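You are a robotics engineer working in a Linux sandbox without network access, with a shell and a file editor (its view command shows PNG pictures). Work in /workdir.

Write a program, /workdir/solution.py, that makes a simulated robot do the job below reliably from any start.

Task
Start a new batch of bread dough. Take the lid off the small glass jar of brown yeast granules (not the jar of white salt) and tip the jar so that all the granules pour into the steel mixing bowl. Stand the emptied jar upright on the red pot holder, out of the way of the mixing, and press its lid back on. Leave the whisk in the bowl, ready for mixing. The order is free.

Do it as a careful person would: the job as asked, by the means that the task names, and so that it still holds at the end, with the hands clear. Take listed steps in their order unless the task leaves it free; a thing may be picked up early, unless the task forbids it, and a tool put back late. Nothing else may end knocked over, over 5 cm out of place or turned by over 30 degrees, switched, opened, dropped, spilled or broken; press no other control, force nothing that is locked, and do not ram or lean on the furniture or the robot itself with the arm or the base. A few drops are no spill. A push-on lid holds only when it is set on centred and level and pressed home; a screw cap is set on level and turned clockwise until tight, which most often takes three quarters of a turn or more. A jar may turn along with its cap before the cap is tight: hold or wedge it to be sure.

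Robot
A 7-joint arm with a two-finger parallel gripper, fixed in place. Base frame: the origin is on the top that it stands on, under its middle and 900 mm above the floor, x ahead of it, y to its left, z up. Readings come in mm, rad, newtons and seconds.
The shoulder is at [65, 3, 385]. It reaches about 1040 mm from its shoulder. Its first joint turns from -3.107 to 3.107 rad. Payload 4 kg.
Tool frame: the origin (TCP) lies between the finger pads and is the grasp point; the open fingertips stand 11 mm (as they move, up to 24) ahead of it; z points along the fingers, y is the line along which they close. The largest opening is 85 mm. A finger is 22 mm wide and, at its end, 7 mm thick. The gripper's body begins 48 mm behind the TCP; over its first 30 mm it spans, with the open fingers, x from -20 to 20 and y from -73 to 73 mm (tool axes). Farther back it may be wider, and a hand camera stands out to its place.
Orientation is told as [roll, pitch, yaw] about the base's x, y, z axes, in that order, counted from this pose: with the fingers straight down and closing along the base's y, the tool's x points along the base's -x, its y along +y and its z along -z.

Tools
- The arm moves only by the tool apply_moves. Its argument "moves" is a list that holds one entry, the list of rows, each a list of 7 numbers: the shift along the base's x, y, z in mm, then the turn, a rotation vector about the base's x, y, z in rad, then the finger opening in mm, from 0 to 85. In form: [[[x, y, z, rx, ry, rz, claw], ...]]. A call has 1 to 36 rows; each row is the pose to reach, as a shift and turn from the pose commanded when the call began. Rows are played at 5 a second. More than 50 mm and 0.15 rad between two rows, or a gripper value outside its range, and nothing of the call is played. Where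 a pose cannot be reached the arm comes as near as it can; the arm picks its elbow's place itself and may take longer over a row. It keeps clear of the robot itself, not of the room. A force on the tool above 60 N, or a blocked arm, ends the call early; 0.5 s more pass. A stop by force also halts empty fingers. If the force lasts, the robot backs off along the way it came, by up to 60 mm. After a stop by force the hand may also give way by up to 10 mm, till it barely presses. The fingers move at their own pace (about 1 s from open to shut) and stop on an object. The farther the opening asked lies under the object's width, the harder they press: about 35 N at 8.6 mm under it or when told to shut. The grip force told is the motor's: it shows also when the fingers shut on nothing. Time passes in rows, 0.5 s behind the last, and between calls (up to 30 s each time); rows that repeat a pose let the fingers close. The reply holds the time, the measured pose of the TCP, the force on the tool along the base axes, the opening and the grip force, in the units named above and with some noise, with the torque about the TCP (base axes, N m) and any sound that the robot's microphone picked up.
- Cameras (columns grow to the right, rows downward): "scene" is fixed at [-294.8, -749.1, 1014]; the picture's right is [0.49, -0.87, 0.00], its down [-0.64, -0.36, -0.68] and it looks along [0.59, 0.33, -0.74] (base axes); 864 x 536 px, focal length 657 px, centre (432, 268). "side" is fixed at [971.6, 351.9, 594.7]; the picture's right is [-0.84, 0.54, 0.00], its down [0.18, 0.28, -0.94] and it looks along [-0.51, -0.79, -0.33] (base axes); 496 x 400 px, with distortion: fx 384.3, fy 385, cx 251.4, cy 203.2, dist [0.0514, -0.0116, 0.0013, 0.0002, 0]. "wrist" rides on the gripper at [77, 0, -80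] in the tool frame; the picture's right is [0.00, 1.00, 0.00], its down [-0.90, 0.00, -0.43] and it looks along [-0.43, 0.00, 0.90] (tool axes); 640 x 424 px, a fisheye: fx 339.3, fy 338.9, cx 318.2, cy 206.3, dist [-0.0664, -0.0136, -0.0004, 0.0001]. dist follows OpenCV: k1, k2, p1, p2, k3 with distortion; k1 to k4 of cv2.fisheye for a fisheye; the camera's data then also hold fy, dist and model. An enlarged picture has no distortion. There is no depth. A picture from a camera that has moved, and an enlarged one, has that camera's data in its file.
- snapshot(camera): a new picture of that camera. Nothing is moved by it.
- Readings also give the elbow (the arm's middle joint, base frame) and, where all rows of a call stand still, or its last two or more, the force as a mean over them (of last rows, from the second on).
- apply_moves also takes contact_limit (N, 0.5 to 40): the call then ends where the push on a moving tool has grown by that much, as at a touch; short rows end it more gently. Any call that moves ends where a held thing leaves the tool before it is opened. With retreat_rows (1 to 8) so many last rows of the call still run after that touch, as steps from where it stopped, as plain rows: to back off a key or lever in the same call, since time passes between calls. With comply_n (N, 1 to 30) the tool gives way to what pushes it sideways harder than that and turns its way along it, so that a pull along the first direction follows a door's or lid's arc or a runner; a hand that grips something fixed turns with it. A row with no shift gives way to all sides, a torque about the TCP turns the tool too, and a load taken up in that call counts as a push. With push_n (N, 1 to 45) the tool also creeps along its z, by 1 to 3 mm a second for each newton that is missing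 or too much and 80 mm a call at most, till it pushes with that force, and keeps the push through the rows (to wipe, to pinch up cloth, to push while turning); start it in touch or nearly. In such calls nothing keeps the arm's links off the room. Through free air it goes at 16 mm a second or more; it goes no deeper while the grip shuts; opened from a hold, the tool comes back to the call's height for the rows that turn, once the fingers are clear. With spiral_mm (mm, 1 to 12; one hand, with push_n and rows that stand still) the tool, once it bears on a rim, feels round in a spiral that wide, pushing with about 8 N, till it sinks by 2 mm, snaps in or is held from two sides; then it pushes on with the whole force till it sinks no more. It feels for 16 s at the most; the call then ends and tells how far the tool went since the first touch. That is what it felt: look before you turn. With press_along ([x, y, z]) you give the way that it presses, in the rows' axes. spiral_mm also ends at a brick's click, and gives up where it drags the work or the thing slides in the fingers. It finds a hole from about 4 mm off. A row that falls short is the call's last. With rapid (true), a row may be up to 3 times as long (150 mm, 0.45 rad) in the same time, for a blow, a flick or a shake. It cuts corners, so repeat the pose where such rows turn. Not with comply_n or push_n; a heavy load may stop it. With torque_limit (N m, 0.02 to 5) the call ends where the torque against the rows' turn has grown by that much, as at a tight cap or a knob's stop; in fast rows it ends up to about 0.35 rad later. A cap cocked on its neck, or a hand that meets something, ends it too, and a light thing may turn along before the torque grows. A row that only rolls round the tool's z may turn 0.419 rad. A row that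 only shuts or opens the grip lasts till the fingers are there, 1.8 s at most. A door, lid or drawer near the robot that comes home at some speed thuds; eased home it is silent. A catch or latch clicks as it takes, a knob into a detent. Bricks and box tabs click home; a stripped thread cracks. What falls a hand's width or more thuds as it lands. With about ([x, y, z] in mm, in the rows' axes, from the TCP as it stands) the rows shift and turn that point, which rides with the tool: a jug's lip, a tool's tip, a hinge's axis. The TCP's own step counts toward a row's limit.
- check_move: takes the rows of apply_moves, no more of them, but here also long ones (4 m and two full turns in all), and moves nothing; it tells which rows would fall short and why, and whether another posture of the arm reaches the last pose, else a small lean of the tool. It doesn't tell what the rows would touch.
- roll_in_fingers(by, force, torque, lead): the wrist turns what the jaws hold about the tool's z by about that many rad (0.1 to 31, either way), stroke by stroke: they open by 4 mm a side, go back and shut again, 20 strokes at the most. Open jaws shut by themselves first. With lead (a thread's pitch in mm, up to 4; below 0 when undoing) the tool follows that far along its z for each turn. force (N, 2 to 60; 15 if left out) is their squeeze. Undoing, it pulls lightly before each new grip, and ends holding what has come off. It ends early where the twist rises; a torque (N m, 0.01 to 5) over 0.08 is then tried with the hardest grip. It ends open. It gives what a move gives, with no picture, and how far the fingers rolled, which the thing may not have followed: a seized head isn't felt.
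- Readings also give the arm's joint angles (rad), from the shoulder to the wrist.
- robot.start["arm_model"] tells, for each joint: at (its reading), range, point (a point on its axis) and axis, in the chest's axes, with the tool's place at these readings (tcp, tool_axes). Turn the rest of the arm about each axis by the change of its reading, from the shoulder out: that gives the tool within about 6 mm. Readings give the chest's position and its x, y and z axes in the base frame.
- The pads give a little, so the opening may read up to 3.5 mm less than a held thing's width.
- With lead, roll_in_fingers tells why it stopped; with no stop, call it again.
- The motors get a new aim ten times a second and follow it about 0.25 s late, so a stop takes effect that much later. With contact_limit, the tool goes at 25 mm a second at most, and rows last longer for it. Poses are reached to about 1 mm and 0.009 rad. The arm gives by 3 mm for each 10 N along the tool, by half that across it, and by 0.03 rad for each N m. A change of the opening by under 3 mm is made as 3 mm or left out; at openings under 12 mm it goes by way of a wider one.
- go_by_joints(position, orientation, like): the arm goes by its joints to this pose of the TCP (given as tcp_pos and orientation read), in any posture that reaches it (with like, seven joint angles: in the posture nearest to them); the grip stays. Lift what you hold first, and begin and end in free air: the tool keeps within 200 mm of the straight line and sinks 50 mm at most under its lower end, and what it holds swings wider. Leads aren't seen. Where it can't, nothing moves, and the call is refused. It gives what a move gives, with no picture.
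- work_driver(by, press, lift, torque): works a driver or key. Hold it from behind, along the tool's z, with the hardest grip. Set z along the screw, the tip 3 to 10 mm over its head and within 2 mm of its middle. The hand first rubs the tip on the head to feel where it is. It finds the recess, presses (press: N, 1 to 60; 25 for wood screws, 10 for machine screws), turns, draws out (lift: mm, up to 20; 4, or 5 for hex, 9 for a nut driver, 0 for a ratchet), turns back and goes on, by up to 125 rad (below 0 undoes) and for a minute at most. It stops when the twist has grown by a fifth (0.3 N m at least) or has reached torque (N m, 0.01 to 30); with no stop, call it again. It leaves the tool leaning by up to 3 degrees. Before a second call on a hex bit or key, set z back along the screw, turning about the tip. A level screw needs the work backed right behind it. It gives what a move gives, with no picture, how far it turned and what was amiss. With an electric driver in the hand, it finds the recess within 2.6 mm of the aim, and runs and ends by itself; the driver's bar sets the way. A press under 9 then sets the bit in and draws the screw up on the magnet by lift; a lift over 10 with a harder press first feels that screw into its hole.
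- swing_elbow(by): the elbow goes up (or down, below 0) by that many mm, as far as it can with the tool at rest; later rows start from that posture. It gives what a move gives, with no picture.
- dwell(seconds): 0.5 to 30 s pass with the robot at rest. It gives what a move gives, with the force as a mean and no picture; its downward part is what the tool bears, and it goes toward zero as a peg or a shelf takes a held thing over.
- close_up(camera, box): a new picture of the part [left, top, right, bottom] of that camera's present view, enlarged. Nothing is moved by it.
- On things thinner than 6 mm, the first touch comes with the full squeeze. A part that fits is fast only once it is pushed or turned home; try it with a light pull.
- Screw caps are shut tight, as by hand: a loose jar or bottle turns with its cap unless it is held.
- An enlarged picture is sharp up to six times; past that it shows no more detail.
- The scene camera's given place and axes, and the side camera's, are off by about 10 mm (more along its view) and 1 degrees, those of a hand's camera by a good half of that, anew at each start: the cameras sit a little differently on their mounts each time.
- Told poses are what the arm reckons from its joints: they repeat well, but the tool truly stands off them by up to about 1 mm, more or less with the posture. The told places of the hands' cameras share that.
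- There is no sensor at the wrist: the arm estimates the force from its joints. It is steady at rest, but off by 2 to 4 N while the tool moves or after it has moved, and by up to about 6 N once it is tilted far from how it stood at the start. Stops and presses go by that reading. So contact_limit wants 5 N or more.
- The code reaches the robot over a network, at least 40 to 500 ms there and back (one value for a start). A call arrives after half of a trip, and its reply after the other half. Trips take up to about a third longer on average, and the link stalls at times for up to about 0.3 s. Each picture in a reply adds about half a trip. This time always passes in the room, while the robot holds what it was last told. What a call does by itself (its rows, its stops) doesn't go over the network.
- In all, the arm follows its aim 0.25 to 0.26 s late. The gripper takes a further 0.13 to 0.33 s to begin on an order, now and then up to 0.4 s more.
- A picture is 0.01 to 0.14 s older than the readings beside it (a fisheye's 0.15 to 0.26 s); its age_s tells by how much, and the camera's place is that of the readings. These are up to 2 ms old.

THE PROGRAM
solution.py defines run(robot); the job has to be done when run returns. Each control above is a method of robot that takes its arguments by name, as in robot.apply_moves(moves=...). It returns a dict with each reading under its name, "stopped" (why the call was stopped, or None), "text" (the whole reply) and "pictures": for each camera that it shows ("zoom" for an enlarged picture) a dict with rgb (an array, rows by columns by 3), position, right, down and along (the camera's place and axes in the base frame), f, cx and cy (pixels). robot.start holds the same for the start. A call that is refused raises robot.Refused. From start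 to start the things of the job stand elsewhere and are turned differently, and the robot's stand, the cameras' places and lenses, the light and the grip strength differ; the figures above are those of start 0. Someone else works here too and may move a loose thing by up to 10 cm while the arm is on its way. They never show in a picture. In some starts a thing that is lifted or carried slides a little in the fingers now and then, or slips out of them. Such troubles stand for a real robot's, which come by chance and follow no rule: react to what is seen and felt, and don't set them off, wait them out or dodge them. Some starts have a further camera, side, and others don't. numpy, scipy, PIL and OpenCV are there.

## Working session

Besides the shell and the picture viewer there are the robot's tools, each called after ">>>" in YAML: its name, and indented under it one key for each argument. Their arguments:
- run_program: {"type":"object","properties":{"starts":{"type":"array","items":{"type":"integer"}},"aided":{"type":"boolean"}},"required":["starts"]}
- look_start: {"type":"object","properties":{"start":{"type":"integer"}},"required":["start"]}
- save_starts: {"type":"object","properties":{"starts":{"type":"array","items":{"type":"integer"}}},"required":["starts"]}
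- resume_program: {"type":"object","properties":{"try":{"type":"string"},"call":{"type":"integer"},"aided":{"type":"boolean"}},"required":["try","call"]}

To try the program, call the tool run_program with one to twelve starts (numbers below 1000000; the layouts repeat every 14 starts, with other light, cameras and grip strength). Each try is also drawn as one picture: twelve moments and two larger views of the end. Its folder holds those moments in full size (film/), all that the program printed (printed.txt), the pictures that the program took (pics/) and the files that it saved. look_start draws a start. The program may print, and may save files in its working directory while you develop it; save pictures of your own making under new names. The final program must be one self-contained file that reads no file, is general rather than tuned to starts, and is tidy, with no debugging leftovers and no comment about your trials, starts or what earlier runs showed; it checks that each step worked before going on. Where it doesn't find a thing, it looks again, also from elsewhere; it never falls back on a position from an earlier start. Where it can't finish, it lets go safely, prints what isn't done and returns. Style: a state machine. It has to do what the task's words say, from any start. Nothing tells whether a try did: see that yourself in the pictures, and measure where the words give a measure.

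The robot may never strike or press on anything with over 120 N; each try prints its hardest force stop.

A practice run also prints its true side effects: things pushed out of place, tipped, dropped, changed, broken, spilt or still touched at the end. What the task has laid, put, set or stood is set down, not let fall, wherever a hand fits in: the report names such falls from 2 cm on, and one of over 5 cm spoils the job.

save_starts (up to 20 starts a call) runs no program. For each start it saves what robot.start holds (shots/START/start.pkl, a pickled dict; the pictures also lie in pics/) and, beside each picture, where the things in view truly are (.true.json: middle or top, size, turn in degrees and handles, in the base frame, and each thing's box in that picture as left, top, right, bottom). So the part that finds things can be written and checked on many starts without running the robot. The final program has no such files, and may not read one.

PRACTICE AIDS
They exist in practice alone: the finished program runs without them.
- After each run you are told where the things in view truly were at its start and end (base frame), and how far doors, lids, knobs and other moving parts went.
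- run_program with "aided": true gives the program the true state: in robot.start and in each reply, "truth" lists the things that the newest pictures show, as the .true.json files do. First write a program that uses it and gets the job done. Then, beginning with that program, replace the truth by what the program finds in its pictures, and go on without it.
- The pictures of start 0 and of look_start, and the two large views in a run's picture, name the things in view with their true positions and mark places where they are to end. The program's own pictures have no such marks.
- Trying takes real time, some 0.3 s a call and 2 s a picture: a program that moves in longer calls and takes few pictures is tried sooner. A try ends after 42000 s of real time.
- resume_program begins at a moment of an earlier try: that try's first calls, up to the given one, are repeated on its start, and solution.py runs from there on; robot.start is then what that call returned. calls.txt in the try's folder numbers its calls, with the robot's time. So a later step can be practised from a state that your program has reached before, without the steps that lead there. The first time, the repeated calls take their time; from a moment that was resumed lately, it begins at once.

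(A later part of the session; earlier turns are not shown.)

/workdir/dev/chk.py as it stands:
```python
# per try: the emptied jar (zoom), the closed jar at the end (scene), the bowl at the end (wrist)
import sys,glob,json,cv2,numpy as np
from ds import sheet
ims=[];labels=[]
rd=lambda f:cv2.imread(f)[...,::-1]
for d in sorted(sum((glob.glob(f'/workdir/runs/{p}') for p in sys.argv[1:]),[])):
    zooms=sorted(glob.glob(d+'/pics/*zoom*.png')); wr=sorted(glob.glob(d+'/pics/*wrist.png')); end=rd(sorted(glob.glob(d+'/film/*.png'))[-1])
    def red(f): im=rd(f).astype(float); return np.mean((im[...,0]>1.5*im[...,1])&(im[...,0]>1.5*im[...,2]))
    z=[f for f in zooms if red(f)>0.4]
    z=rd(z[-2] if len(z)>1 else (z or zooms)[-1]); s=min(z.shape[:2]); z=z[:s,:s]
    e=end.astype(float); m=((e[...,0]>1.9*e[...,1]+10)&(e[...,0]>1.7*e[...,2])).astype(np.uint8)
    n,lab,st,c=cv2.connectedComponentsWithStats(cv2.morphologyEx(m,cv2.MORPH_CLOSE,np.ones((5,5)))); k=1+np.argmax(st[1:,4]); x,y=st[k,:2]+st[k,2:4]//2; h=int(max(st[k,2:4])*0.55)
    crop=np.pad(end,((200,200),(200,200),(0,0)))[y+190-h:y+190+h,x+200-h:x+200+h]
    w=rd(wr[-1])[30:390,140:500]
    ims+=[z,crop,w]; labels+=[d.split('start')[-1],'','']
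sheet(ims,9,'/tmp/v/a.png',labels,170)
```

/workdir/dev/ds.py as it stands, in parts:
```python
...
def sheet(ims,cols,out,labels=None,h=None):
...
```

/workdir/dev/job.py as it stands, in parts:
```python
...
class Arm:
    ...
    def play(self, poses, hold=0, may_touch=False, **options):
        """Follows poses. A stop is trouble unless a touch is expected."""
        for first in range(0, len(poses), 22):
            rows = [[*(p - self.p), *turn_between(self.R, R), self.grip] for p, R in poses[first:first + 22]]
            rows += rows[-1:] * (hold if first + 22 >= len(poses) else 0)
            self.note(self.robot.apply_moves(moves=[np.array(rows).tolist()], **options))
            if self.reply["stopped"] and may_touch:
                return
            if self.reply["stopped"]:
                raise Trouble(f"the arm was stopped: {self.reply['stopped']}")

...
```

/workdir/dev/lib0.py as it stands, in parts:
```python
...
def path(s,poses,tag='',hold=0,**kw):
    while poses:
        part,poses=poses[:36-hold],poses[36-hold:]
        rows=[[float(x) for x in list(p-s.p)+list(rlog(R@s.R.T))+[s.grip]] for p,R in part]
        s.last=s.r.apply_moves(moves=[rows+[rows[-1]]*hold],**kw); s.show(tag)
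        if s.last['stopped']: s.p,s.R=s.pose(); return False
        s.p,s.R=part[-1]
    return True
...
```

View /tmp/v/a.png

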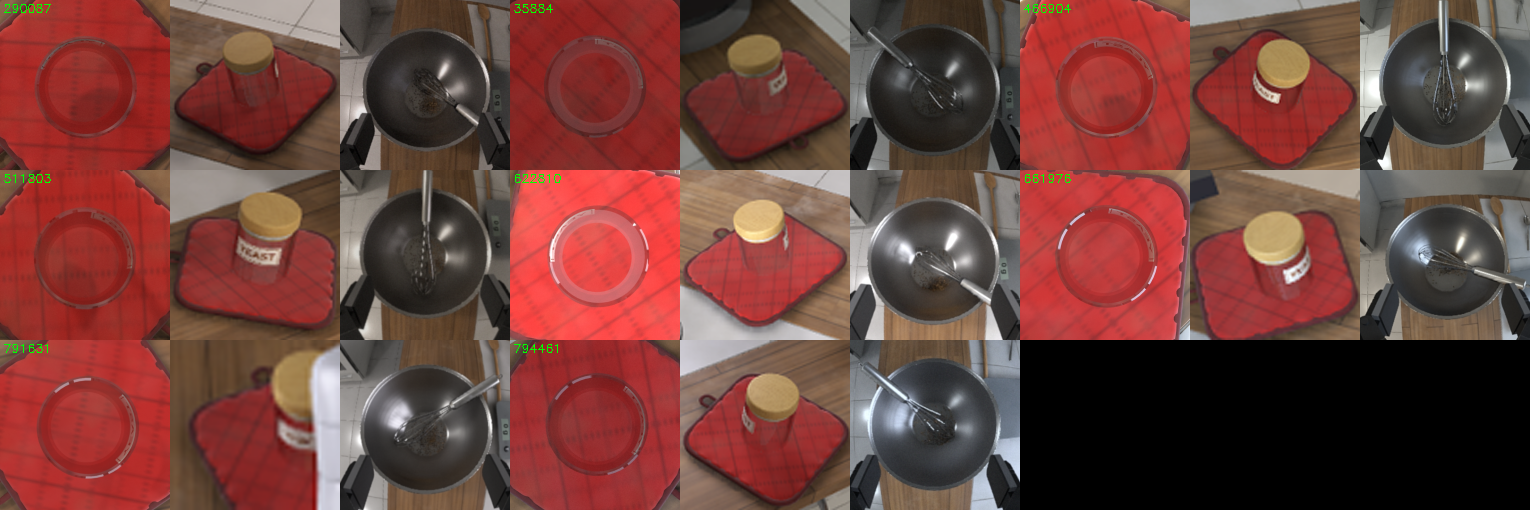

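>>> run_program:
  starts: [960226,66103,282474,384339,565766,408589,140602,57723,14982,61099,157756,979207]

```text
start 960226: the program ran to its end; ended at 331 s after 160 calls; force stops 0; side effects: none; picture: runs/041_start960226/film.png
truly, at the start (base frame, mm): dried yeast jar middle [600.0, 0.0, 37.0], turned 180.0 degrees; steel mixing bowl middle [850.0, -10.0, 63.0], turned 180.0 degrees; pot holder middle [436.0, 54.0, 6.0], turned -175.0 degrees; whisk middle [645.0, -230.0, 27.0], turned 180.0 degrees; lid middle [600.0, 0.0, 77.0], turned 180.0 degrees
truly, at the end (base frame, mm): dried yeast jar middle [434.0, 69.0, 47.0], turned 103.0 degrees; steel mixing bowl middle [850.0, -10.0, 63.0], turned -180.0 degrees; pot holder middle [436.0, 54.0, 6.0], turned -175.0 degrees; whisk middle [903.0, -1.0, 98.0], turned -171.0 degrees; kitchen scale tare button middle [836.0, -167.0, 19.0], slid to -0.0 (shut 0.0, open 2.0); kitchen scale middle [895.0, -250.0, 9.0], turned -177.0 degrees
truly, parts that move: middle bench cupboard drawer slides from 0 (shut) to 475 (open) mm: 0 at the start, 0 to 0 on the way, 0 at the end; kitchen scale tare button slides from 0 (shut) to 2 (open) mm: -0 at the start, -0 to -0 on the way, -0 at the end; top left bench unit drawer slides from 0 (shut) to 475 (open) mm: 0 at the start, 0 to 0 on the way, 0 at the end; dial turns from 0 (shut) to 355 (open) degrees: 0 at the start, 0 to 0 on the way, 0 at the end; second left bench unit drawer slides from 0 (shut) to 475 (open) mm: 0 at the start, 0 to 0 on the way, 0 at the end
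The job is done.

start 66103: the program ran to its end; ended at 329 s after 163 calls; force stops 0; side effects: none; picture: runs/041_start66103/film.png
truly, at the start (base frame, mm): dried yeast jar middle [424.0, 424.0, 37.0], turned -135.0 degrees; steel mixing bowl middle [641.0, 700.0, 63.0], turned 48.0 degrees; pot holder middle [229.0, 229.0, 6.0], turned 63.0 degrees; whisk middle [618.0, 294.0, 27.0], turned -135.0 degrees; lid middle [424.0, 424.0, 77.0], turned -135.0 degrees
truly, at the end (base frame, mm): dried yeast jar middle [243.0, 221.0, 47.0], turned -91.0 degrees; steel mixing bowl middle [640.0, 700.0, 63.0], turned 48.0 degrees; pot holder middle [229.0, 229.0, 6.0], turned 63.0 degrees; whisk middle [684.0, 666.0, 94.0], turned 143.0 degrees; kitchen scale tare button middle [709.0, 473.0, 19.0], slid to -0.0 (shut 0.0, open 2.0); kitchen scale middle [810.0, 456.0, 9.0], turned -132.0 degrees
truly, parts that move: middle bench cupboard drawer slides from 0 (shut) to 475 (open) mm: 0 at the start, 0 to 0 on the way, 0 at the end; kitchen scale tare button slides from 0 (shut) to 2 (open) mm: -0 at the start, -0 to -0 on the way, -0 at the end; top left bench unit drawer slides from 0 (shut) to 475 (open) mm: 0 at the start, 0 to 0 on the way, 0 at the end; dial turns from 0 (shut) to 355 (open) degrees: 0 at the start, 0 to 0 on the way, 0 at the end; second left bench unit drawer slides from 0 (shut) to 475 (open) mm: 0 at the start, 0 to 0 on the way, 0 at the end
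The job is done.

start 282474: the program ran to its end; ended at 277 s after 157 calls; force stops 0; side effects: none; picture: runs/041_start282474/film.png
truly, at the start (base frame, mm): dried yeast jar middle [700.0, -50.0, 37.0], turned 180.0 degrees; steel mixing bowl middle [1001.0, -29.0, 63.0], turned 92.0 degrees; pot holder middle [527.0, -68.0, 6.0], turned 17.0 degrees; whisk middle [745.0, -279.0, 27.0], turned 180.0 degrees; lid middle [700.0, -50.0, 77.0], turned 180.0 degrees
truly, at the end (base frame, mm): dried yeast jar middle [530.0, -79.0, 47.0], turned 129.0 degrees; steel mixing bowl middle [1001.0, -29.0, 63.0], turned 91.0 degrees; pot holder middle [527.0, -68.0, 6.0], turned 17.0 degrees; whisk middle [1030.0, -8.0, 107.0], turned -133.0 degrees; kitchen scale tare button middle [936.0, -217.0, 19.0], slid to -0.0 (shut 0.0, open 2.0); kitchen scale middle [995.0, -300.0, 9.0], turned -177.0 degrees
truly, parts that move: middle bench cupboard drawer slides from 0 (shut) to 475 (open) mm: 0 at the start, 0 to 0 on the way, 0 at the end; kitchen scale tare button slides from 0 (shut) to 2 (open) mm: -0 at the start, -0 to -0 on the way, -0 at the end; top left bench unit drawer slides from 0 (shut) to 475 (open) mm: 0 at the start, 0 to 0 on the way, 0 at the end; second left bench unit drawer slides from 0 (shut) to 475 (open) mm: 0 at the start, 0 to 0 on the way, 0 at the end; dial turns from 0 (shut) to 355 (open) degrees: 0 at the start, 0 to 0 on the way, 0 at the end
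The job is done.

start 384339: the program ran to its end; ended at 349 s after 161 calls; force stops 0; side effects: none; picture: runs/041_start384339/film.png
truly, at the start (base frame, mm): dried yeast jar middle [650.0, 0.0, 37.0], turned 180.0 degrees; steel mixing bowl middle [900.0, -10.0, 63.0], turned 180.0 degrees; pot holder middle [381.0, 21.0, 6.0], turned 157.0 degrees; whisk middle [695.0, -230.0, 27.0], turned 180.0 degrees; lid middle [650.0, 0.0, 77.0], turned 180.0 degrees
truly, at the end (base frame, mm): dried yeast jar middle [388.0, 36.0, 47.0], turned 138.0 degrees; steel mixing bowl middle [899.0, -9.0, 63.0], turned -180.0 degrees; pot holder middle [381.0, 21.0, 6.0], turned 157.0 degrees; whisk middle [929.0, -49.0, 100.0], turned 128.0 degrees; kitchen scale middle [945.0, -250.0, 9.0], turned -177.0 degrees
truly, parts that move: middle bench cupboard drawer slides from 0 (shut) to 475 (open) mm: 0 at the start, 0 to 0 on the way, 0 at the end; kitchen scale tare button slides from 0 (shut) to 2 (open) mm: -0 at the start, -0 to -0 on the way, -0 at the end; top left bench unit drawer slides from 0 (shut) to 475 (open) mm: 0 at the start, 0 to 0 on the way, 0 at the end; dial turns from 0 (shut) to 355 (open) degrees: 0 at the start, 0 to 0 on the way, 0 at the end; second left bench unit drawer slides from 0 (shut) to 475 (open) mm: 0 at the start, 0 to 0 on the way, 0 at the end
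The job is done.

start 565766: the program ran to its end; ended at 370 s after 188 calls; force stops 0; side effects: none; picture: runs/041_start565766/film.png
truly, at the start (base frame, mm): dried yeast jar middle [700.0, -50.0, 37.0], turned 180.0 degrees; steel mixing bowl middle [950.0, -60.0, 63.0], turned 180.0 degrees; pot holder middle [432.0, 3.0, 6.0], turned -17.0 degrees; whisk middle [785.0, -391.0, 27.0], turned -102.0 degrees
truly, at the end (base frame, mm): dried yeast jar middle [430.0, -12.0, 47.0], turned 144.0 degrees; steel mixing bowl middle [950.0, -60.0, 63.0], turned 180.0 degrees; pot holder middle [432.0, 3.0, 6.0], turned -17.0 degrees; whisk middle [923.0, -106.0, 97.0], turned 57.0 degrees; kitchen scale tare button middle [935.0, -217.0, 19.0], slid to -0.0 (shut 0.0, open 2.0); kitchen scale middle [995.0, -300.0, 9.0], turned -177.0 degrees
truly, parts that move: middle bench cupboard drawer slides from 0 (shut) to 475 (open) mm: 0 at the start, 0 to 0 on the way, 0 at the end; kitchen scale tare button slides from 0 (shut) to 2 (open) mm: -0 at the start, -0 to -0 on the way, -0 at the end; top left bench unit drawer slides from 0 (shut) to 475 (open) mm: 0 at the start, 0 to 0 on the way, 0 at the end; dial turns from 0 (shut) to 355 (open) degrees: 0 at the start, 0 to 0 on the way, 0 at the end
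The job is done.

start 408589: the program ran to its end; ended at 347 s after 162 calls; force stops 0; side effects: none; picture: runs/041_start408589/film.png
truly, at the start (base frame, mm): dried yeast jar middle [424.0, 354.0, 37.0], turned -135.0 degrees; steel mixing bowl middle [686.0, 678.0, 63.0], turned -44.0 degrees; pot holder middle [271.0, 132.0, 6.0], turned 127.0 degrees; whisk middle [750.0, 144.0, 27.0], turned 136.0 degrees; lid middle [424.0, 354.0, 77.0], turned -135.0 degrees
truly, at the end (base frame, mm): dried yeast jar middle [279.0, 142.0, 47.0], turned 86.0 degrees; steel mixing bowl middle [686.0, 678.0, 63.0], turned -44.0 degrees; pot holder middle [271.0, 132.0, 6.0], turned 127.0 degrees; whisk middle [720.0, 635.0, 96.0], turned 123.0 degrees; kitchen scale tare button middle [709.0, 402.0, 19.0], slid to -0.0 (shut 0.0, open 2.0); wooden spoon middle [901.0, 598.0, 8.0], turned 41.0 degrees; kitchen scale middle [810.0, 386.0, 9.0], turned -132.0 degrees
truly, parts that move: middle bench cupboard drawer slides from 0 (shut) to 475 (open) mm: 0 at the start, 0 to 0 on the way, 0 at the end; kitchen scale tare button slides from 0 (shut) to 2 (open) mm: -0 at the start, -0 to -0 on the way, -0 at the end; top left bench unit drawer slides from 0 (shut) to 475 (open) mm: 0 at the start, 0 to 0 on the way, 0 at the end; dial turns from 0 (shut) to 355 (open) degrees: 0 at the start, 0 to 0 on the way, 0 at the end; second left bench unit drawer slides from 0 (shut) to 475 (open) mm: 0 at the start, 0 to 0 on the way, 0 at the end
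The job is done.

start 140602: the program ran to its end; ended at 534 s after 254 calls; force stops 0; side effects: none; picture: runs/041_start140602/film.png
truly, at the start (base frame, mm): dried yeast jar middle [424.0, -495.0, 37.0], turned 135.0 degrees; steel mixing bowl middle [720.0, -764.0, 63.0], turned -137.0 degrees; pot holder middle [135.0, -231.0, 6.0], turned 84.0 degrees; whisk middle [355.0, -704.0, 27.0], turned 55.0 degrees
truly, at the end (base frame, mm): dried yeast jar middle [156.0, -255.0, 47.0], turned 33.0 degrees; steel mixing bowl middle [726.0, -768.0, 63.0], turned -129.0 degrees; pot holder middle [135.0, -231.0, 6.0], turned 84.0 degrees; whisk middle [671.0, -779.0, 96.0], turned -1.0 degrees; kitchen scale tare button middle [473.0, -780.0, 19.0], slid to -0.0 (shut 0.0, open 2.0); kitchen scale middle [456.0, -880.0, 9.0], turned 138.0 degrees
truly, parts that move: middle bench cupboard drawer slides from 0 (shut) to 475 (open) mm: 0 at the start, 0 to 0 on the way, 0 at the end; kitchen scale tare button slides from 0 (shut) to 2 (open) mm: -0 at the start, -0 to -0 on the way, -0 at the end; top left bench unit drawer slides from 0 (shut) to 475 (open) mm: 0 at the start, 0 to 0 on the way, 0 at the end; second left bench unit drawer slides from 0 (shut) to 475 (open) mm: 0 at the start, 0 to 0 on the way, 0 at the end; dial turns from 0 (shut) to 355 (open) degrees: 0 at the start, 0 to 0 on the way, 0 at the end
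set_lid: the lid has left the fingers
set_lid: the lid has left the fingers
set_lid: the lid has left the fingers
The job is done.

start 57723: the program ran to its end; ended at 317 s after 158 calls; force stops 0; side effects: none; picture: runs/041_start57723/film.png
truly, at the start (base frame, mm): dried yeast jar middle [700.0, 0.0, 37.0], turned 180.0 degrees; steel mixing bowl middle [971.0, 57.0, 63.0], turned -179.0 degrees; pot holder middle [342.0, 34.0, 6.0], turned 110.0 degrees; whisk middle [745.0, -230.0, 27.0], turned 180.0 degrees
truly, at the end (base frame, mm): dried yeast jar middle [352.0, 41.0, 47.0], turned 168.0 degrees; steel mixing bowl middle [971.0, 57.0, 63.0], turned -179.0 degrees; pot holder middle [342.0, 34.0, 6.0], turned 110.0 degrees; whisk middle [1012.0, 56.0, 104.0], turned -179.0 degrees; kitchen scale tare button middle [936.0, -167.0, 19.0], slid to -0.0 (shut 0.0, open 2.0)
truly, parts that move: middle bench cupboard drawer slides from 0 (shut) to 475 (open) mm: 0 at the start, 0 to 0 on the way, 0 at the end; kitchen scale tare button slides from 0 (shut) to 2 (open) mm: -0 at the start, -0 to -0 on the way, -0 at the end; top left bench unit drawer slides from 0 (shut) to 475 (open) mm: 0 at the start, 0 to 0 on the way, 0 at the end; dial turns from 0 (shut) to 355 (open) degrees: 0 at the start, 0 to 0 on the way, 0 at the end; second left bench unit drawer slides from 0 (shut) to 475 (open) mm: 0 at the start, 0 to 0 on the way, 0 at the end
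The job is done.

start 14982: the program ran to its end; ended at 330 s after 157 calls; force stops 0; side effects: none; picture: runs/041_start14982/film.png
truly, at the start (base frame, mm): dried yeast jar middle [700.0, 0.0, 37.0], turned 180.0 degrees; steel mixing bowl middle [992.0, 42.0, 63.0], turned -101.0 degrees; pot holder middle [293.0, -5.0, 6.0], turned -93.0 degrees; whisk middle [745.0, -230.0, 27.0], turned 180.0 degrees; dough ball middle [381.0, -347.0, 28.0]; dough ball middle [439.0, -351.0, 25.0]; glass baking dish middle [375.0, -381.0, 32.0], turned 83.0 degrees
truly, at the end (base frame, mm): dried yeast jar middle [282.0, -4.0, 47.0], turned 149.0 degrees; steel mixing bowl middle [992.0, 42.0, 63.0], turned -101.0 degrees; pot holder middle [293.0, -5.0, 6.0], turned -93.0 degrees; whisk middle [1034.0, 16.0, 101.0], turned 138.0 degrees; kitchen scale tare button middle [936.0, -167.0, 19.0], slid to -0.0 (shut 0.0, open 2.0); kitchen scale middle [995.0, -250.0, 9.0], turned -177.0 degrees
truly, parts that move: middle bench cupboard drawer slides from 0 (shut) to 475 (open) mm: 0 at the start, 0 to 0 on the way, 0 at the end; kitchen scale tare button slides from 0 (shut) to 2 (open) mm: -0 at the start, -0 to -0 on the way, -0 at the end; top left bench unit drawer slides from 0 (shut) to 475 (open) mm: 0 at the start, 0 to 0 on the way, 0 at the end; dial turns from 0 (shut) to 355 (open) degrees: 0 at the start, 0 to 0 on the way, 0 at the end; second left bench unit drawer slides from 0 (shut) to 475 (open) mm: 0 at the start, 0 to 0 on the way, 0 at the end
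The job is done.

start 61099: the program ran to its end; ended at 362 s after 163 calls; force stops 0; side effects: none; picture: runs/041_start61099/film.png
truly, at the start (base frame, mm): dried yeast jar middle [650.0, 0.0, 37.0], turned 180.0 degrees; steel mixing bowl middle [900.0, -10.0, 63.0], turned 180.0 degrees; pot holder middle [392.0, 30.0, 6.0], turned -157.0 degrees; whisk middle [695.0, -230.0, 27.0], turned 180.0 degrees; lid middle [650.0, 0.0, 77.0], turned 180.0 degrees
truly, at the end (base frame, mm): dried yeast jar middle [392.0, 44.0, 47.0], turned 118.0 degrees; steel mixing bowl middle [900.0, -10.0, 63.0], turned -180.0 degrees; pot holder middle [392.0, 30.0, 6.0], turned -157.0 degrees; whisk middle [935.0, -50.0, 98.0], turned 126.0 degrees; kitchen scale tare button middle [886.0, -167.0, 19.0], slid to -0.0 (shut 0.0, open 2.0); kitchen scale middle [945.0, -250.0, 9.0], turned -177.0 degrees
truly, parts that move: kitchen scale tare button slides from 0 (shut) to 2 (open) mm: -0 at the start, -0 to -0 on the way, -0 at the end; middle bench cupboard drawer slides from 0 (shut) to 475 (open) mm: 0 at the start, 0 to 0 on the way, 0 at the end; dial turns from 0 (shut) to 355 (open) degrees: 0 at the start, 0 to 0 on the way, 0 at the end
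The job is done.

start 157756: the program ran to its end; ended at 396 s after 159 calls; force stops 0; side effects: none; picture: runs/041_start157756/film.png
truly, at the start (base frame, mm): dried yeast jar middle [700.0, 0.0, 37.0], turned 180.0 degrees; steel mixing bowl middle [950.0, -10.0, 63.0], turned 180.0 degrees; pot holder middle [423.0, 21.0, 6.0], turned -147.0 degrees; whisk middle [745.0, -230.0, 27.0], turned 180.0 degrees
truly, at the end (base frame, mm): dried yeast jar middle [416.0, 36.0, 47.0], turned 123.0 degrees; steel mixing bowl middle [950.0, -10.0, 63.0], turned 180.0 degrees; pot holder middle [423.0, 21.0, 6.0], turned -147.0 degrees; whisk middle [991.0, -8.0, 104.0], turned 180.0 degrees; kitchen scale middle [995.0, -250.0, 9.0], turned -177.0 degrees
truly, parts that move: middle bench cupboard drawer slides from 0 (shut) to 475 (open) mm: 0 at the start, 0 to 0 on the way, 0 at the end; kitchen scale tare button slides from 0 (shut) to 2 (open) mm: -0 at the start, -0 to -0 on the way, -0 at the end; top left bench unit drawer slides from 0 (shut) to 475 (open) mm: 0 at the start, 0 to 0 on the way, 0 at the end; dial turns from 0 (shut) to 355 (open) degrees: 0 at the start, 0 to 0 on the way, 0 at the end; second left bench unit drawer slides from 0 (shut) to 475 (open) mm: 0 at the start, 0 to 0 on the way, 0 at the end
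The job is done.

start 979207: the program ran to its end; ended at 335 s after 182 calls; force stops 0; side effects: none; picture: runs/041_start979207/film.png
truly, at the start (base frame, mm): dried yeast jar middle [750.0, 0.0, 37.0], turned 180.0 degrees; steel mixing bowl middle [952.0, 34.0, 63.0], turned 171.0 degrees; pot holder middle [325.0, 9.0, 6.0], turned -132.0 degrees; whisk middle [795.0, -230.0, 27.0], turned 180.0 degrees
truly, at the end (base frame, mm): dried yeast jar middle [318.0, 20.0, 47.0], turned 89.0 degrees; steel mixing bowl middle [952.0, 33.0, 63.0], turned 170.0 degrees; pot holder middle [325.0, 9.0, 6.0], turned -132.0 degrees; whisk middle [986.0, 34.0, 108.0], turned 179.0 degrees; kitchen scale tare button middle [986.0, -167.0, 19.0], slid to -0.0 (shut 0.0, open 2.0)
truly, parts that move: middle bench cupboard drawer slides from 0 (shut) to 475 (open) mm: 0 at the start, 0 to 0 on the way, 0 at the end; kitchen scale tare button slides from 0 (shut) to 2 (open) mm: -0 at the start, -0 to -0 on the way, -0 at the end; top left bench unit drawer slides from 0 (shut) to 475 (open) mm: 0 at the start, 0 to 0 on the way, 0 at the end; dial turns from 0 (shut) to 355 (open) degrees: 0 at the start, 0 to 0 on the way, 0 at the end; second left bench unit drawer slides from 0 (shut) to 475 (open) mm: 0 at the start, 0 to 0 on the way, 0 at the end
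place_whisk: the whisk has left the fingers
check_whisk: the whisk is not seen in the bowl
The job is done.
```

```bash
cd /workdir/dev; export PYTHONPATH=.:$PYTHONPATH; python chk.py '041*'
```

```text
(no output)
```

View /tmp/v/a.png

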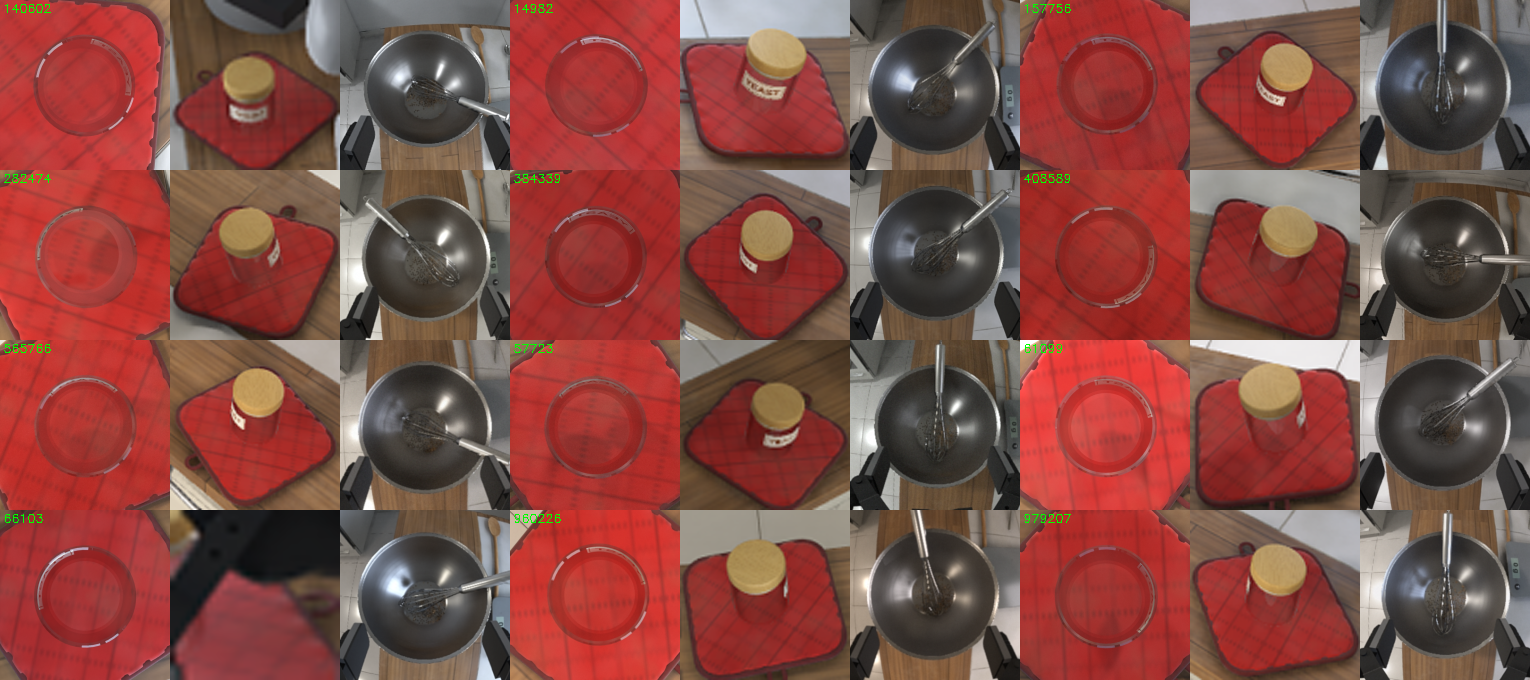

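```bash
cd /workdir/runs; python - <<'E'
import sys,glob,cv2
sys.path.insert(0,'/workdir/dev')
from ds import sheet
ims=[];L=[]
for d in ('041_start66103','040_start791631'):
    w=sorted(glob.glob(d+'/pics/*wrist.png'))
    for f in w[-8:-4]: ims.append(cv2.imread(f)[...,::-1]); L.append(d[9:]+' '+f[-13:])
sheet(ims,4,'/tmp/v/a.png',L,250)
E
grep -h -A1 'left the tool' 0{29,3}*/printed.txt | grep -o 'apply_moves \[[^]]*\]\|[a-z_]*: the [a-z ]* has left the fingers' | paste -sd' ' | sed 's/apply_moves /\n/g' | cut -c1-80
```

```text
[684.4, -1.9, 110.3] pour: the open jar has left the fingers 
[558.7, 15.9, 235.7] set_lid: the lid has left the fingers 
[737.0, 1.2, 234.3] pour: the open jar has left the fingers 
[700.9, 382.5, 97.3] place_whisk: the whisk has left the fingers 
[473.2, 562.0, 111.1] pour: the open jar has left the fingers 
[702.4, 380.9, 96.6] place_whisk: the whisk has left the fingers 
[812.6, 33.9, 102.1] set_lid: the lid has left the fingers 
[580.9, 76.5, 104.1] set_lid: the lid has left the fingers 
[415.1, 412.4, 109.7] pour: the open jar has left the fingers 
[832.4, 62.1, 99.7] place_whisk: the whisk has left the fingers 
[744.0, -2.0, 110.5] pour: the open jar has left the fingers 
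[785.4, -227.1, 96.9] place_whisk: the whisk has left the fingers 
[795.1, -231.3, 97.2] place_whisk: the whisk has left the fingers 
[802.5, -180.8, 96.4] place_whisk: the whisk has left the fingers 
[840.6, -224.2, 100.8] lay_whisk_nearer: the whisk has left the fingers 
[856.3, -229.6, 215.7] lay_whisk_nearer: the whisk has left the fingers 
[675.4, 75.8, 320.2] place_whisk: the whisk has left the fingers
```

View /tmp/v/a.png

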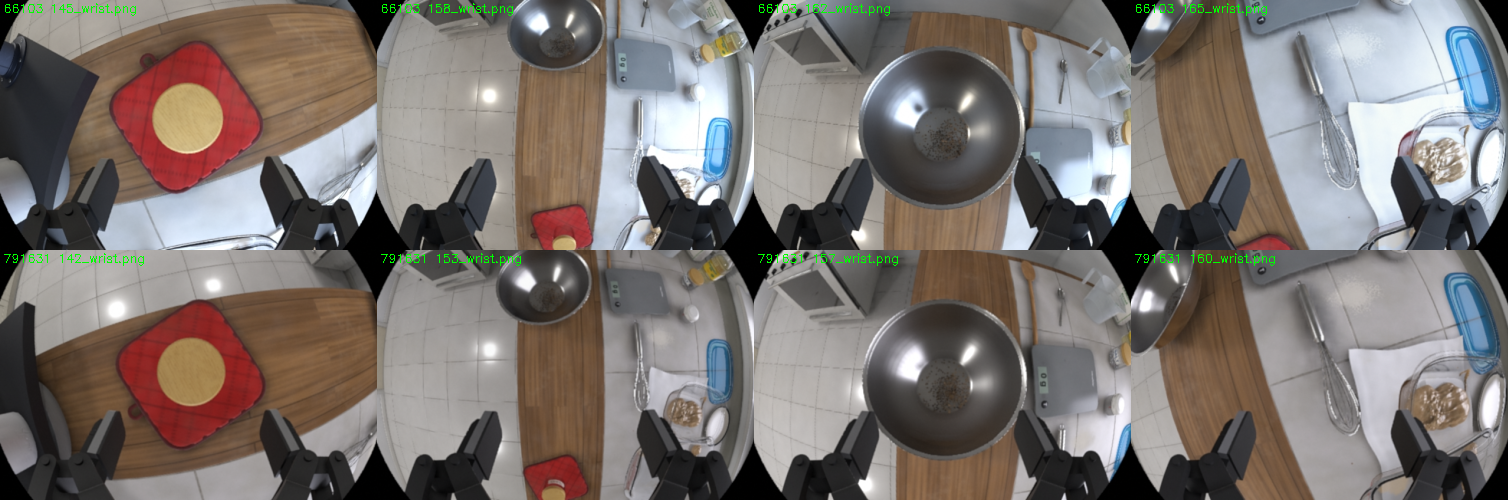

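>>> run_program:
  starts: [198484,644189,738746,240543,286646,434165,268294,955065,185668,881147,784562,829517]

```text
start 198484: the program ran to its end; ended at 348 s after 185 calls; force stops 0; side effects: none; picture: runs/042_start198484/film.png
truly, at the start (base frame, mm): dried yeast jar middle [750.0, 0.0, 37.0], turned 180.0 degrees; steel mixing bowl middle [1043.0, 25.0, 63.0], turned -173.0 degrees; pot holder middle [530.0, -35.0, 6.0], turned 74.0 degrees; whisk middle [795.0, -229.0, 27.0], turned 180.0 degrees
truly, at the end (base frame, mm): dried yeast jar middle [539.0, -36.0, 47.0], turned 145.0 degrees; steel mixing bowl middle [1044.0, 26.0, 63.0], turned -173.0 degrees; pot holder middle [530.0, -35.0, 6.0], turned 74.0 degrees; whisk middle [1024.0, -12.0, 104.0], turned 54.0 degrees; kitchen scale middle [1045.0, -250.0, 9.0], turned -177.0 degrees
truly, parts that move: middle bench cupboard drawer slides from 0 (shut) to 475 (open) mm: 0 at the start, 0 to 0 on the way, 0 at the end; kitchen scale tare button slides from 0 (shut) to 2 (open) mm: -0 at the start, -0 to -0 on the way, -0 at the end; top left bench unit drawer slides from 0 (shut) to 475 (open) mm: 0 at the start, 0 to 0 on the way, 0 at the end; dial turns from 0 (shut) to 355 (open) degrees: 0 at the start, 0 to 0 on the way, 0 at the end
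The job is done.

start 644189: the program ran to its end; ended at 393 s after 205 calls; force stops 0; side effects: none; picture: runs/042_start644189/film.png
truly, at the start (base frame, mm): dried yeast jar middle [750.0, 0.0, 37.0], turned 180.0 degrees; steel mixing bowl middle [1053.0, 31.0, 63.0], turned -83.0 degrees; pot holder middle [449.0, 15.0, 6.0], turned 78.0 degrees; whisk middle [795.0, -229.0, 27.0], turned 180.0 degrees
truly, at the end (base frame, mm): dried yeast jar middle [466.0, 4.0, 47.0], turned 122.0 degrees; steel mixing bowl middle [1053.0, 31.0, 63.0], turned -83.0 degrees; pot holder middle [449.0, 15.0, 6.0], turned 78.0 degrees; whisk middle [1032.0, 78.0, 99.0], turned -69.0 degrees; kitchen scale tare button middle [986.0, -167.0, 19.0], slid to -0.0 (shut 0.0, open 2.0); kitchen scale middle [1045.0, -250.0, 9.0], turned -177.0 degrees
truly, parts that move: middle bench cupboard drawer slides from 0 (shut) to 475 (open) mm: 0 at the start, 0 to 0 on the way, 0 at the end; kitchen scale tare button slides from 0 (shut) to 2 (open) mm: -0 at the start, -0 to -0 on the way, -0 at the end; top left bench unit drawer slides from 0 (shut) to 475 (open) mm: 0 at the start, 0 to 0 on the way, 0 at the end; dial turns from 0 (shut) to 355 (open) degrees: 0 at the start, 0 to 0 on the way, 0 at the end
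pick_whisk: the whisk is not under the hand
The job is done.

start 738746: the program ran to its end; ended at 366 s after 178 calls; force stops 0; side effects: none; picture: runs/042_start738746/film.png
truly, at the start (base frame, mm): dried yeast jar middle [600.0, 0.0, 37.0], turned 180.0 degrees; steel mixing bowl middle [850.0, -10.0, 63.0], turned 180.0 degrees; pot holder middle [436.0, 54.0, 6.0], turned -175.0 degrees; whisk middle [645.0, -230.0, 27.0], turned 180.0 degrees
truly, at the end (base frame, mm): dried yeast jar middle [434.0, 73.0, 47.0], turned -177.0 degrees; steel mixing bowl middle [850.0, -10.0, 63.0], turned 180.0 degrees; pot holder middle [436.0, 54.0, 6.0], turned -175.0 degrees; whisk middle [891.0, 23.0, 98.0], turned -140.0 degrees; kitchen scale middle [895.0, -250.0, 9.0], turned -177.0 degrees
truly, parts that move: middle bench cupboard drawer slides from 0 (shut) to 475 (open) mm: 0 at the start, 0 to 0 on the way, 0 at the end; kitchen scale tare button slides from 0 (shut) to 2 (open) mm: -0 at the start, -0 to -0 on the way, -0 at the end; top left bench unit drawer slides from 0 (shut) to 475 (open) mm: 0 at the start, 0 to 0 on the way, 0 at the end; dial turns from 0 (shut) to 355 (open) degrees: 0 at the start, 0 to 0 on the way, 0 at the end; second left bench unit drawer slides from 0 (shut) to 475 (open) mm: 0 at the start, 0 to 0 on the way, 0 at the end
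pour: the open jar has left the fingers
The job is done.

start 240543: the program ran to its end; ended at 404 s after 188 calls; force stops 0; side effects: none; picture: runs/042_start240543/film.png
truly, at the start (base frame, mm): dried yeast jar middle [424.0, 424.0, 37.0], turned -135.0 degrees; steel mixing bowl middle [641.0, 700.0, 63.0], turned 48.0 degrees; pot holder middle [229.0, 229.0, 6.0], turned 63.0 degrees; whisk middle [618.0, 294.0, 27.0], turned -135.0 degrees; lid middle [424.0, 424.0, 77.0], turned -135.0 degrees
truly, at the end (base frame, mm): dried yeast jar middle [243.0, 220.0, 47.0], turned -88.0 degrees; steel mixing bowl middle [640.0, 701.0, 63.0], turned 48.0 degrees; pot holder middle [229.0, 229.0, 6.0], turned 63.0 degrees; whisk middle [683.0, 668.0, 95.0], turned 143.0 degrees; kitchen scale tare button middle [709.0, 473.0, 19.0], slid to -0.0 (shut 0.0, open 2.0); kitchen scale middle [810.0, 456.0, 9.0], turned -132.0 degrees
truly, parts that move: kitchen scale tare button slides from 0 (shut) to 2 (open) mm: -0 at the start, -0 to -0 on the way, -0 at the end; dial turns from 0 (shut) to 355 (open) degrees: 0 at the start, 0 to 0 on the way, 0 at the end
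place_whisk: the whisk has left the fingers
check_whisk: the whisk is not seen in the bowl
The job is done.

start 286646: the program ran to its end; ended at 297 s after 155 calls; force stops 0; side effects: none; picture: runs/042_start286646/film.png
truly, at the start (base frame, mm): dried yeast jar middle [700.0, -50.0, 37.0], turned 180.0 degrees; steel mixing bowl middle [1001.0, -29.0, 63.0], turned 92.0 degrees; pot holder middle [527.0, -68.0, 6.0], turned 17.0 degrees; whisk middle [745.0, -280.0, 27.0], turned 180.0 degrees; dough ball middle [321.0, -452.0, 28.0]; dough ball middle [381.0, -397.0, 28.0]
truly, at the end (base frame, mm): dried yeast jar middle [528.0, -80.0, 47.0], turned 134.0 degrees; steel mixing bowl middle [1001.0, -29.0, 63.0], turned 92.0 degrees; pot holder middle [527.0, -68.0, 6.0], turned 17.0 degrees; whisk middle [1027.0, -3.0, 106.0], turned -131.0 degrees; kitchen scale middle [995.0, -300.0, 9.0], turned -177.0 degrees
truly, parts that move: middle bench cupboard drawer slides from 0 (shut) to 475 (open) mm: 0 at the start, 0 to 0 on the way, 0 at the end; kitchen scale tare button slides from 0 (shut) to 2 (open) mm: -0 at the start, -0 to -0 on the way, -0 at the end; top left bench unit drawer slides from 0 (shut) to 475 (open) mm: 0 at the start, 0 to 0 on the way, 0 at the end; second left bench unit drawer slides from 0 (shut) to 475 (open) mm: 0 at the start, 0 to 0 on the way, 0 at the end; dial turns from 0 (shut) to 355 (open) degrees: 0 at the start, 0 to 0 on the way, 0 at the end
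The job is done.

start 434165: the program ran to its end; ended at 352 s after 161 calls; force stops 0; side effects: none; picture: runs/042_start434165/film.png
truly, at the start (base frame, mm): dried yeast jar middle [650.0, 0.0, 37.0], turned 180.0 degrees; steel mixing bowl middle [900.0, -10.0, 63.0], turned 180.0 degrees; pot holder middle [381.0, 21.0, 6.0], turned 157.0 degrees; whisk middle [695.0, -230.0, 27.0], turned 180.0 degrees
truly, at the end (base frame, mm): dried yeast jar middle [384.0, 36.0, 47.0], turned 140.0 degrees; steel mixing bowl middle [900.0, -10.0, 63.0], turned -180.0 degrees; pot holder middle [381.0, 21.0, 6.0], turned 157.0 degrees; whisk middle [934.0, 31.0, 98.0], turned -127.0 degrees; kitchen scale tare button middle [886.0, -167.0, 19.0], slid to -0.0 (shut 0.0, open 2.0); kitchen scale middle [945.0, -250.0, 9.0], turned -177.0 degrees
truly, parts that move: middle bench cupboard drawer slides from 0 (shut) to 475 (open) mm: 0 at the start, 0 to 0 on the way, 0 at the end; kitchen scale tare button slides from 0 (shut) to 2 (open) mm: -0 at the start, -0 to -0 on the way, -0 at the end; top left bench unit drawer slides from 0 (shut) to 475 (open) mm: 0 at the start, 0 to 0 on the way, 0 at the end; dial turns from 0 (shut) to 355 (open) degrees: 0 at the start, 0 to 0 on the way, 0 at the end; second left bench unit drawer slides from 0 (shut) to 475 (open) mm: 0 at the start, 0 to 0 on the way, 0 at the end
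The job is done.

start 268294: the program ran to its end; ended at 390 s after 187 calls; force stops 0; side effects: none; picture: runs/042_start268294/film.png
truly, at the start (base frame, mm): dried yeast jar middle [700.0, -50.0, 37.0], turned 180.0 degrees; steel mixing bowl middle [950.0, -60.0, 63.0], turned 180.0 degrees; pot holder middle [432.0, 3.0, 6.0], turned -17.0 degrees; whisk middle [785.0, -391.0, 27.0], turned -102.0 degrees
truly, at the end (base frame, mm): dried yeast jar middle [427.0, -8.0, 47.0], turned 143.0 degrees; steel mixing bowl middle [950.0, -60.0, 63.0], turned 180.0 degrees; pot holder middle [432.0, 3.0, 6.0], turned -17.0 degrees; whisk middle [920.0, -107.0, 96.0], turned 52.0 degrees; kitchen scale tare button middle [935.0, -217.0, 19.0], slid to -0.0 (shut 0.0, open 2.0); kitchen scale middle [995.0, -300.0, 9.0], turned -177.0 degrees
truly, parts that move: middle bench cupboard drawer slides from 0 (shut) to 475 (open) mm: 0 at the start, 0 to 0 on the way, 0 at the end; kitchen scale tare button slides from 0 (shut) to 2 (open) mm: -0 at the start, -0 to -0 on the way, -0 at the end; top left bench unit drawer slides from 0 (shut) to 475 (open) mm: 0 at the start, 0 to 0 on the way, 0 at the end; dial turns from 0 (shut) to 355 (open) degrees: 0 at the start, 0 to 0 on the way, 0 at the end
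The job is done.

start 955065: the program ran to its end; ended at 347 s after 162 calls; force stops 0; side effects: none; picture: runs/042_start955065/film.png
truly, at the start (base frame, mm): dried yeast jar middle [424.0, 354.0, 37.0], turned -135.0 degrees; steel mixing bowl middle [686.0, 677.0, 63.0], turned -44.0 degrees; pot holder middle [271.0, 132.0, 6.0], turned 127.0 degrees; whisk middle [750.0, 144.0, 27.0], turned 136.0 degrees
truly, at the end (base frame, mm): dried yeast jar middle [280.0, 141.0, 47.0], turned 95.0 degrees; steel mixing bowl middle [686.0, 677.0, 63.0], turned -44.0 degrees; pot holder middle [271.0, 132.0, 6.0], turned 127.0 degrees; whisk middle [716.0, 633.0, 97.0], turned 127.0 degrees; kitchen scale tare button middle [709.0, 402.0, 19.0], slid to -0.0 (shut 0.0, open 2.0); wooden spoon middle [902.0, 598.0, 8.0], turned 41.0 degrees; kitchen scale middle [810.0, 385.0, 9.0], turned -132.0 degrees
truly, parts that move: middle bench cupboard drawer slides from 0 (shut) to 475 (open) mm: 0 at the start, 0 to 0 on the way, 0 at the end; kitchen scale tare button slides from 0 (shut) to 2 (open) mm: -0 at the start, -0 to -0 on the way, -0 at the end; top left bench unit drawer slides from 0 (shut) to 475 (open) mm: 0 at the start, 0 to 0 on the way, 0 at the end; dial turns from 0 (shut) to 355 (open) degrees: 0 at the start, 0 to 0 on the way, 0 at the end; second left bench unit drawer slides from 0 (shut) to 475 (open) mm: 0 at the start, 0 to 0 on the way, 0 at the end
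The job is done.

start 185668: the program ran to its end; ended at 524 s after 232 calls; force stops 0; side effects: none; picture: runs/042_start185668/film.png
truly, at the start (base frame, mm): dried yeast jar middle [424.0, -495.0, 37.0], turned 135.0 degrees; steel mixing bowl middle [720.0, -764.0, 63.0], turned -136.0 degrees; pot holder middle [135.0, -231.0, 6.0], turned 84.0 degrees; whisk middle [355.0, -704.0, 27.0], turned 55.0 degrees
truly, at the end (base frame, mm): dried yeast jar middle [156.0, -259.0, 47.0], turned -162.0 degrees; steel mixing bowl middle [721.0, -764.0, 63.0], turned -137.0 degrees; pot holder middle [135.0, -231.0, 6.0], turned 84.0 degrees; whisk middle [679.0, -781.0, 101.0], turned 18.0 degrees; kitchen scale tare button middle [473.0, -780.0, 19.0], slid to -0.0 (shut 0.0, open 2.0); kitchen scale middle [456.0, -880.0, 9.0], turned 138.0 degrees; wooden spoon middle [668.0, -972.0, 8.0], turned -49.0 degrees
truly, parts that move: middle bench cupboard drawer slides from 0 (shut) to 475 (open) mm: 0 at the start, 0 to 0 on the way, 0 at the end; kitchen scale tare button slides from 0 (shut) to 2 (open) mm: -0 at the start, -0 to -0 on the way, -0 at the end; top left bench unit drawer slides from 0 (shut) to 475 (open) mm: 0 at the start, 0 to 0 on the way, 0 at the end; second left bench unit drawer slides from 0 (shut) to 475 (open) mm: 0 at the start, 0 to 0 on the way, 0 at the end; dial turns from 0 (shut) to 355 (open) degrees: 0 at the start, 0 to 0 on the way, 0 at the end
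lay_whisk_nearer: the whisk has left the fingers
The job is done.

start 881147: the program ran to its end; ended at 369 s after 160 calls; force stops 0; side effects: none; picture: runs/042_start881147/film.png
truly, at the start (base frame, mm): dried yeast jar middle [700.0, 0.0, 37.0], turned 180.0 degrees; steel mixing bowl middle [971.0, 57.0, 63.0], turned -179.0 degrees; pot holder middle [342.0, 34.0, 6.0], turned 110.0 degrees; whisk middle [745.0, -230.0, 27.0], turned 180.0 degrees; dough ball middle [381.0, -347.0, 28.0]; dough ball middle [439.0, -351.0, 25.0]; glass baking dish middle [375.0, -381.0, 32.0], turned 83.0 degrees
truly, at the end (base frame, mm): dried yeast jar middle [353.0, 40.0, 47.0], turned 88.0 degrees; steel mixing bowl middle [971.0, 57.0, 63.0], turned -179.0 degrees; pot holder middle [342.0, 34.0, 6.0], turned 110.0 degrees; whisk middle [1000.0, 26.0, 104.0], turned 124.0 degrees; kitchen scale tare button middle [936.0, -167.0, 19.0], slid to -0.0 (shut 0.0, open 2.0); kitchen scale middle [995.0, -250.0, 9.0], turned -177.0 degrees
truly, parts that move: middle bench cupboard drawer slides from 0 (shut) to 475 (open) mm: 0 at the start, 0 to 0 on the way, 0 at the end; kitchen scale tare button slides from 0 (shut) to 2 (open) mm: -0 at the start, -0 to -0 on the way, -0 at the end; top left bench unit drawer slides from 0 (shut) to 475 (open) mm: 0 at the start, 0 to 0 on the way, 0 at the end; dial turns from 0 (shut) to 355 (open) degrees: 0 at the start, 0 to 0 on the way, 0 at the end; second left bench unit drawer slides from 0 (shut) to 475 (open) mm: 0 at the start, 0 to 0 on the way, 0 at the end
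The job is done.

start 784562: the program ran to its end; ended at 298 s after 159 calls; force stops 0; side effects: none; picture: runs/042_start784562/film.png
truly, at the start (base frame, mm): dried yeast jar middle [700.0, 0.0, 37.0], turned 180.0 degrees; steel mixing bowl middle [992.0, 42.0, 63.0], turned -101.0 degrees; pot holder middle [293.0, -5.0, 6.0], turned -93.0 degrees; whisk middle [745.0, -230.0, 27.0], turned 180.0 degrees; dough ball middle [381.0, -347.0, 28.0]; dough ball middle [439.0, -351.0, 25.0]; glass baking dish middle [375.0, -381.0, 32.0], turned 83.0 degrees; dough ball middle [388.0, -416.0, 27.0]; plastic dough tub middle [583.0, -418.0, 63.0], turned 72.0 degrees; dough ball middle [321.0, -402.0, 28.0]
truly, at the end (base frame, mm): dried yeast jar middle [279.0, 0.0, 47.0], turned 159.0 degrees; steel mixing bowl middle [992.0, 37.0, 63.0], turned -104.0 degrees; pot holder middle [293.0, -5.0, 6.0], turned -93.0 degrees; whisk middle [1009.0, 71.0, 106.0], turned -119.0 degrees; kitchen scale tare button middle [936.0, -167.0, 19.0], slid to -0.0 (shut 0.0, open 2.0); kitchen scale middle [995.0, -250.0, 9.0], turned -177.0 degrees
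truly, parts that move: middle bench cupboard drawer slides from 0 (shut) to 475 (open) mm: 0 at the start, 0 to 0 on the way, 0 at the end; kitchen scale tare button slides from 0 (shut) to 2 (open) mm: -0 at the start, -0 to -0 on the way, -0 at the end; top left bench unit drawer slides from 0 (shut) to 475 (open) mm: 0 at the start, 0 to 0 on the way, 0 at the end; dial turns from 0 (shut) to 355 (open) degrees: 0 at the start, 0 to 0 on the way, 0 at the end; second left bench unit drawer slides from 0 (shut) to 475 (open) mm: 0 at the start, 0 to 0 on the way, 0 at the end
The job is done.

start 829517: the program ran to its end; ended at 350 s after 161 calls; force stops 0; side effects: none; picture: runs/042_start829517/film.png
truly, at the start (base frame, mm): dried yeast jar middle [650.0, 0.0, 37.0], turned 180.0 degrees; steel mixing bowl middle [900.0, -10.0, 63.0], turned -180.0 degrees; pot holder middle [392.0, 30.0, 6.0], turned -156.0 degrees; whisk middle [695.0, -229.0, 27.0], turned 180.0 degrees; lid middle [650.0, 0.0, 77.0], turned 180.0 degrees
truly, at the end (base frame, mm): dried yeast jar middle [388.0, 39.0, 47.0], turned 117.0 degrees; steel mixing bowl middle [900.0, -10.0, 63.0], turned -180.0 degrees; pot holder middle [392.0, 30.0, 6.0], turned -156.0 degrees; whisk middle [942.0, 25.0, 98.0], turned -132.0 degrees; kitchen scale middle [945.0, -250.0, 9.0], turned -177.0 degrees
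truly, parts that move: middle bench cupboard drawer slides from 0 (shut) to 475 (open) mm: 0 at the start, 0 to 0 on the way, 0 at the end; kitchen scale tare button slides from 0 (shut) to 2 (open) mm: -0 at the start, -0 to -0 on the way, -0 at the end; top left bench unit drawer slides from 0 (shut) to 475 (open) mm: 0 at the start, 0 to 0 on the way, 0 at the end; dial turns from 0 (shut) to 355 (open) degrees: 0 at the start, 0 to 0 on the way, 0 at the end; second left bench unit drawer slides from 0 (shut) to 475 (open) mm: 0 at the start, 0 to 0 on the way, 0 at the end
The job is done.
```

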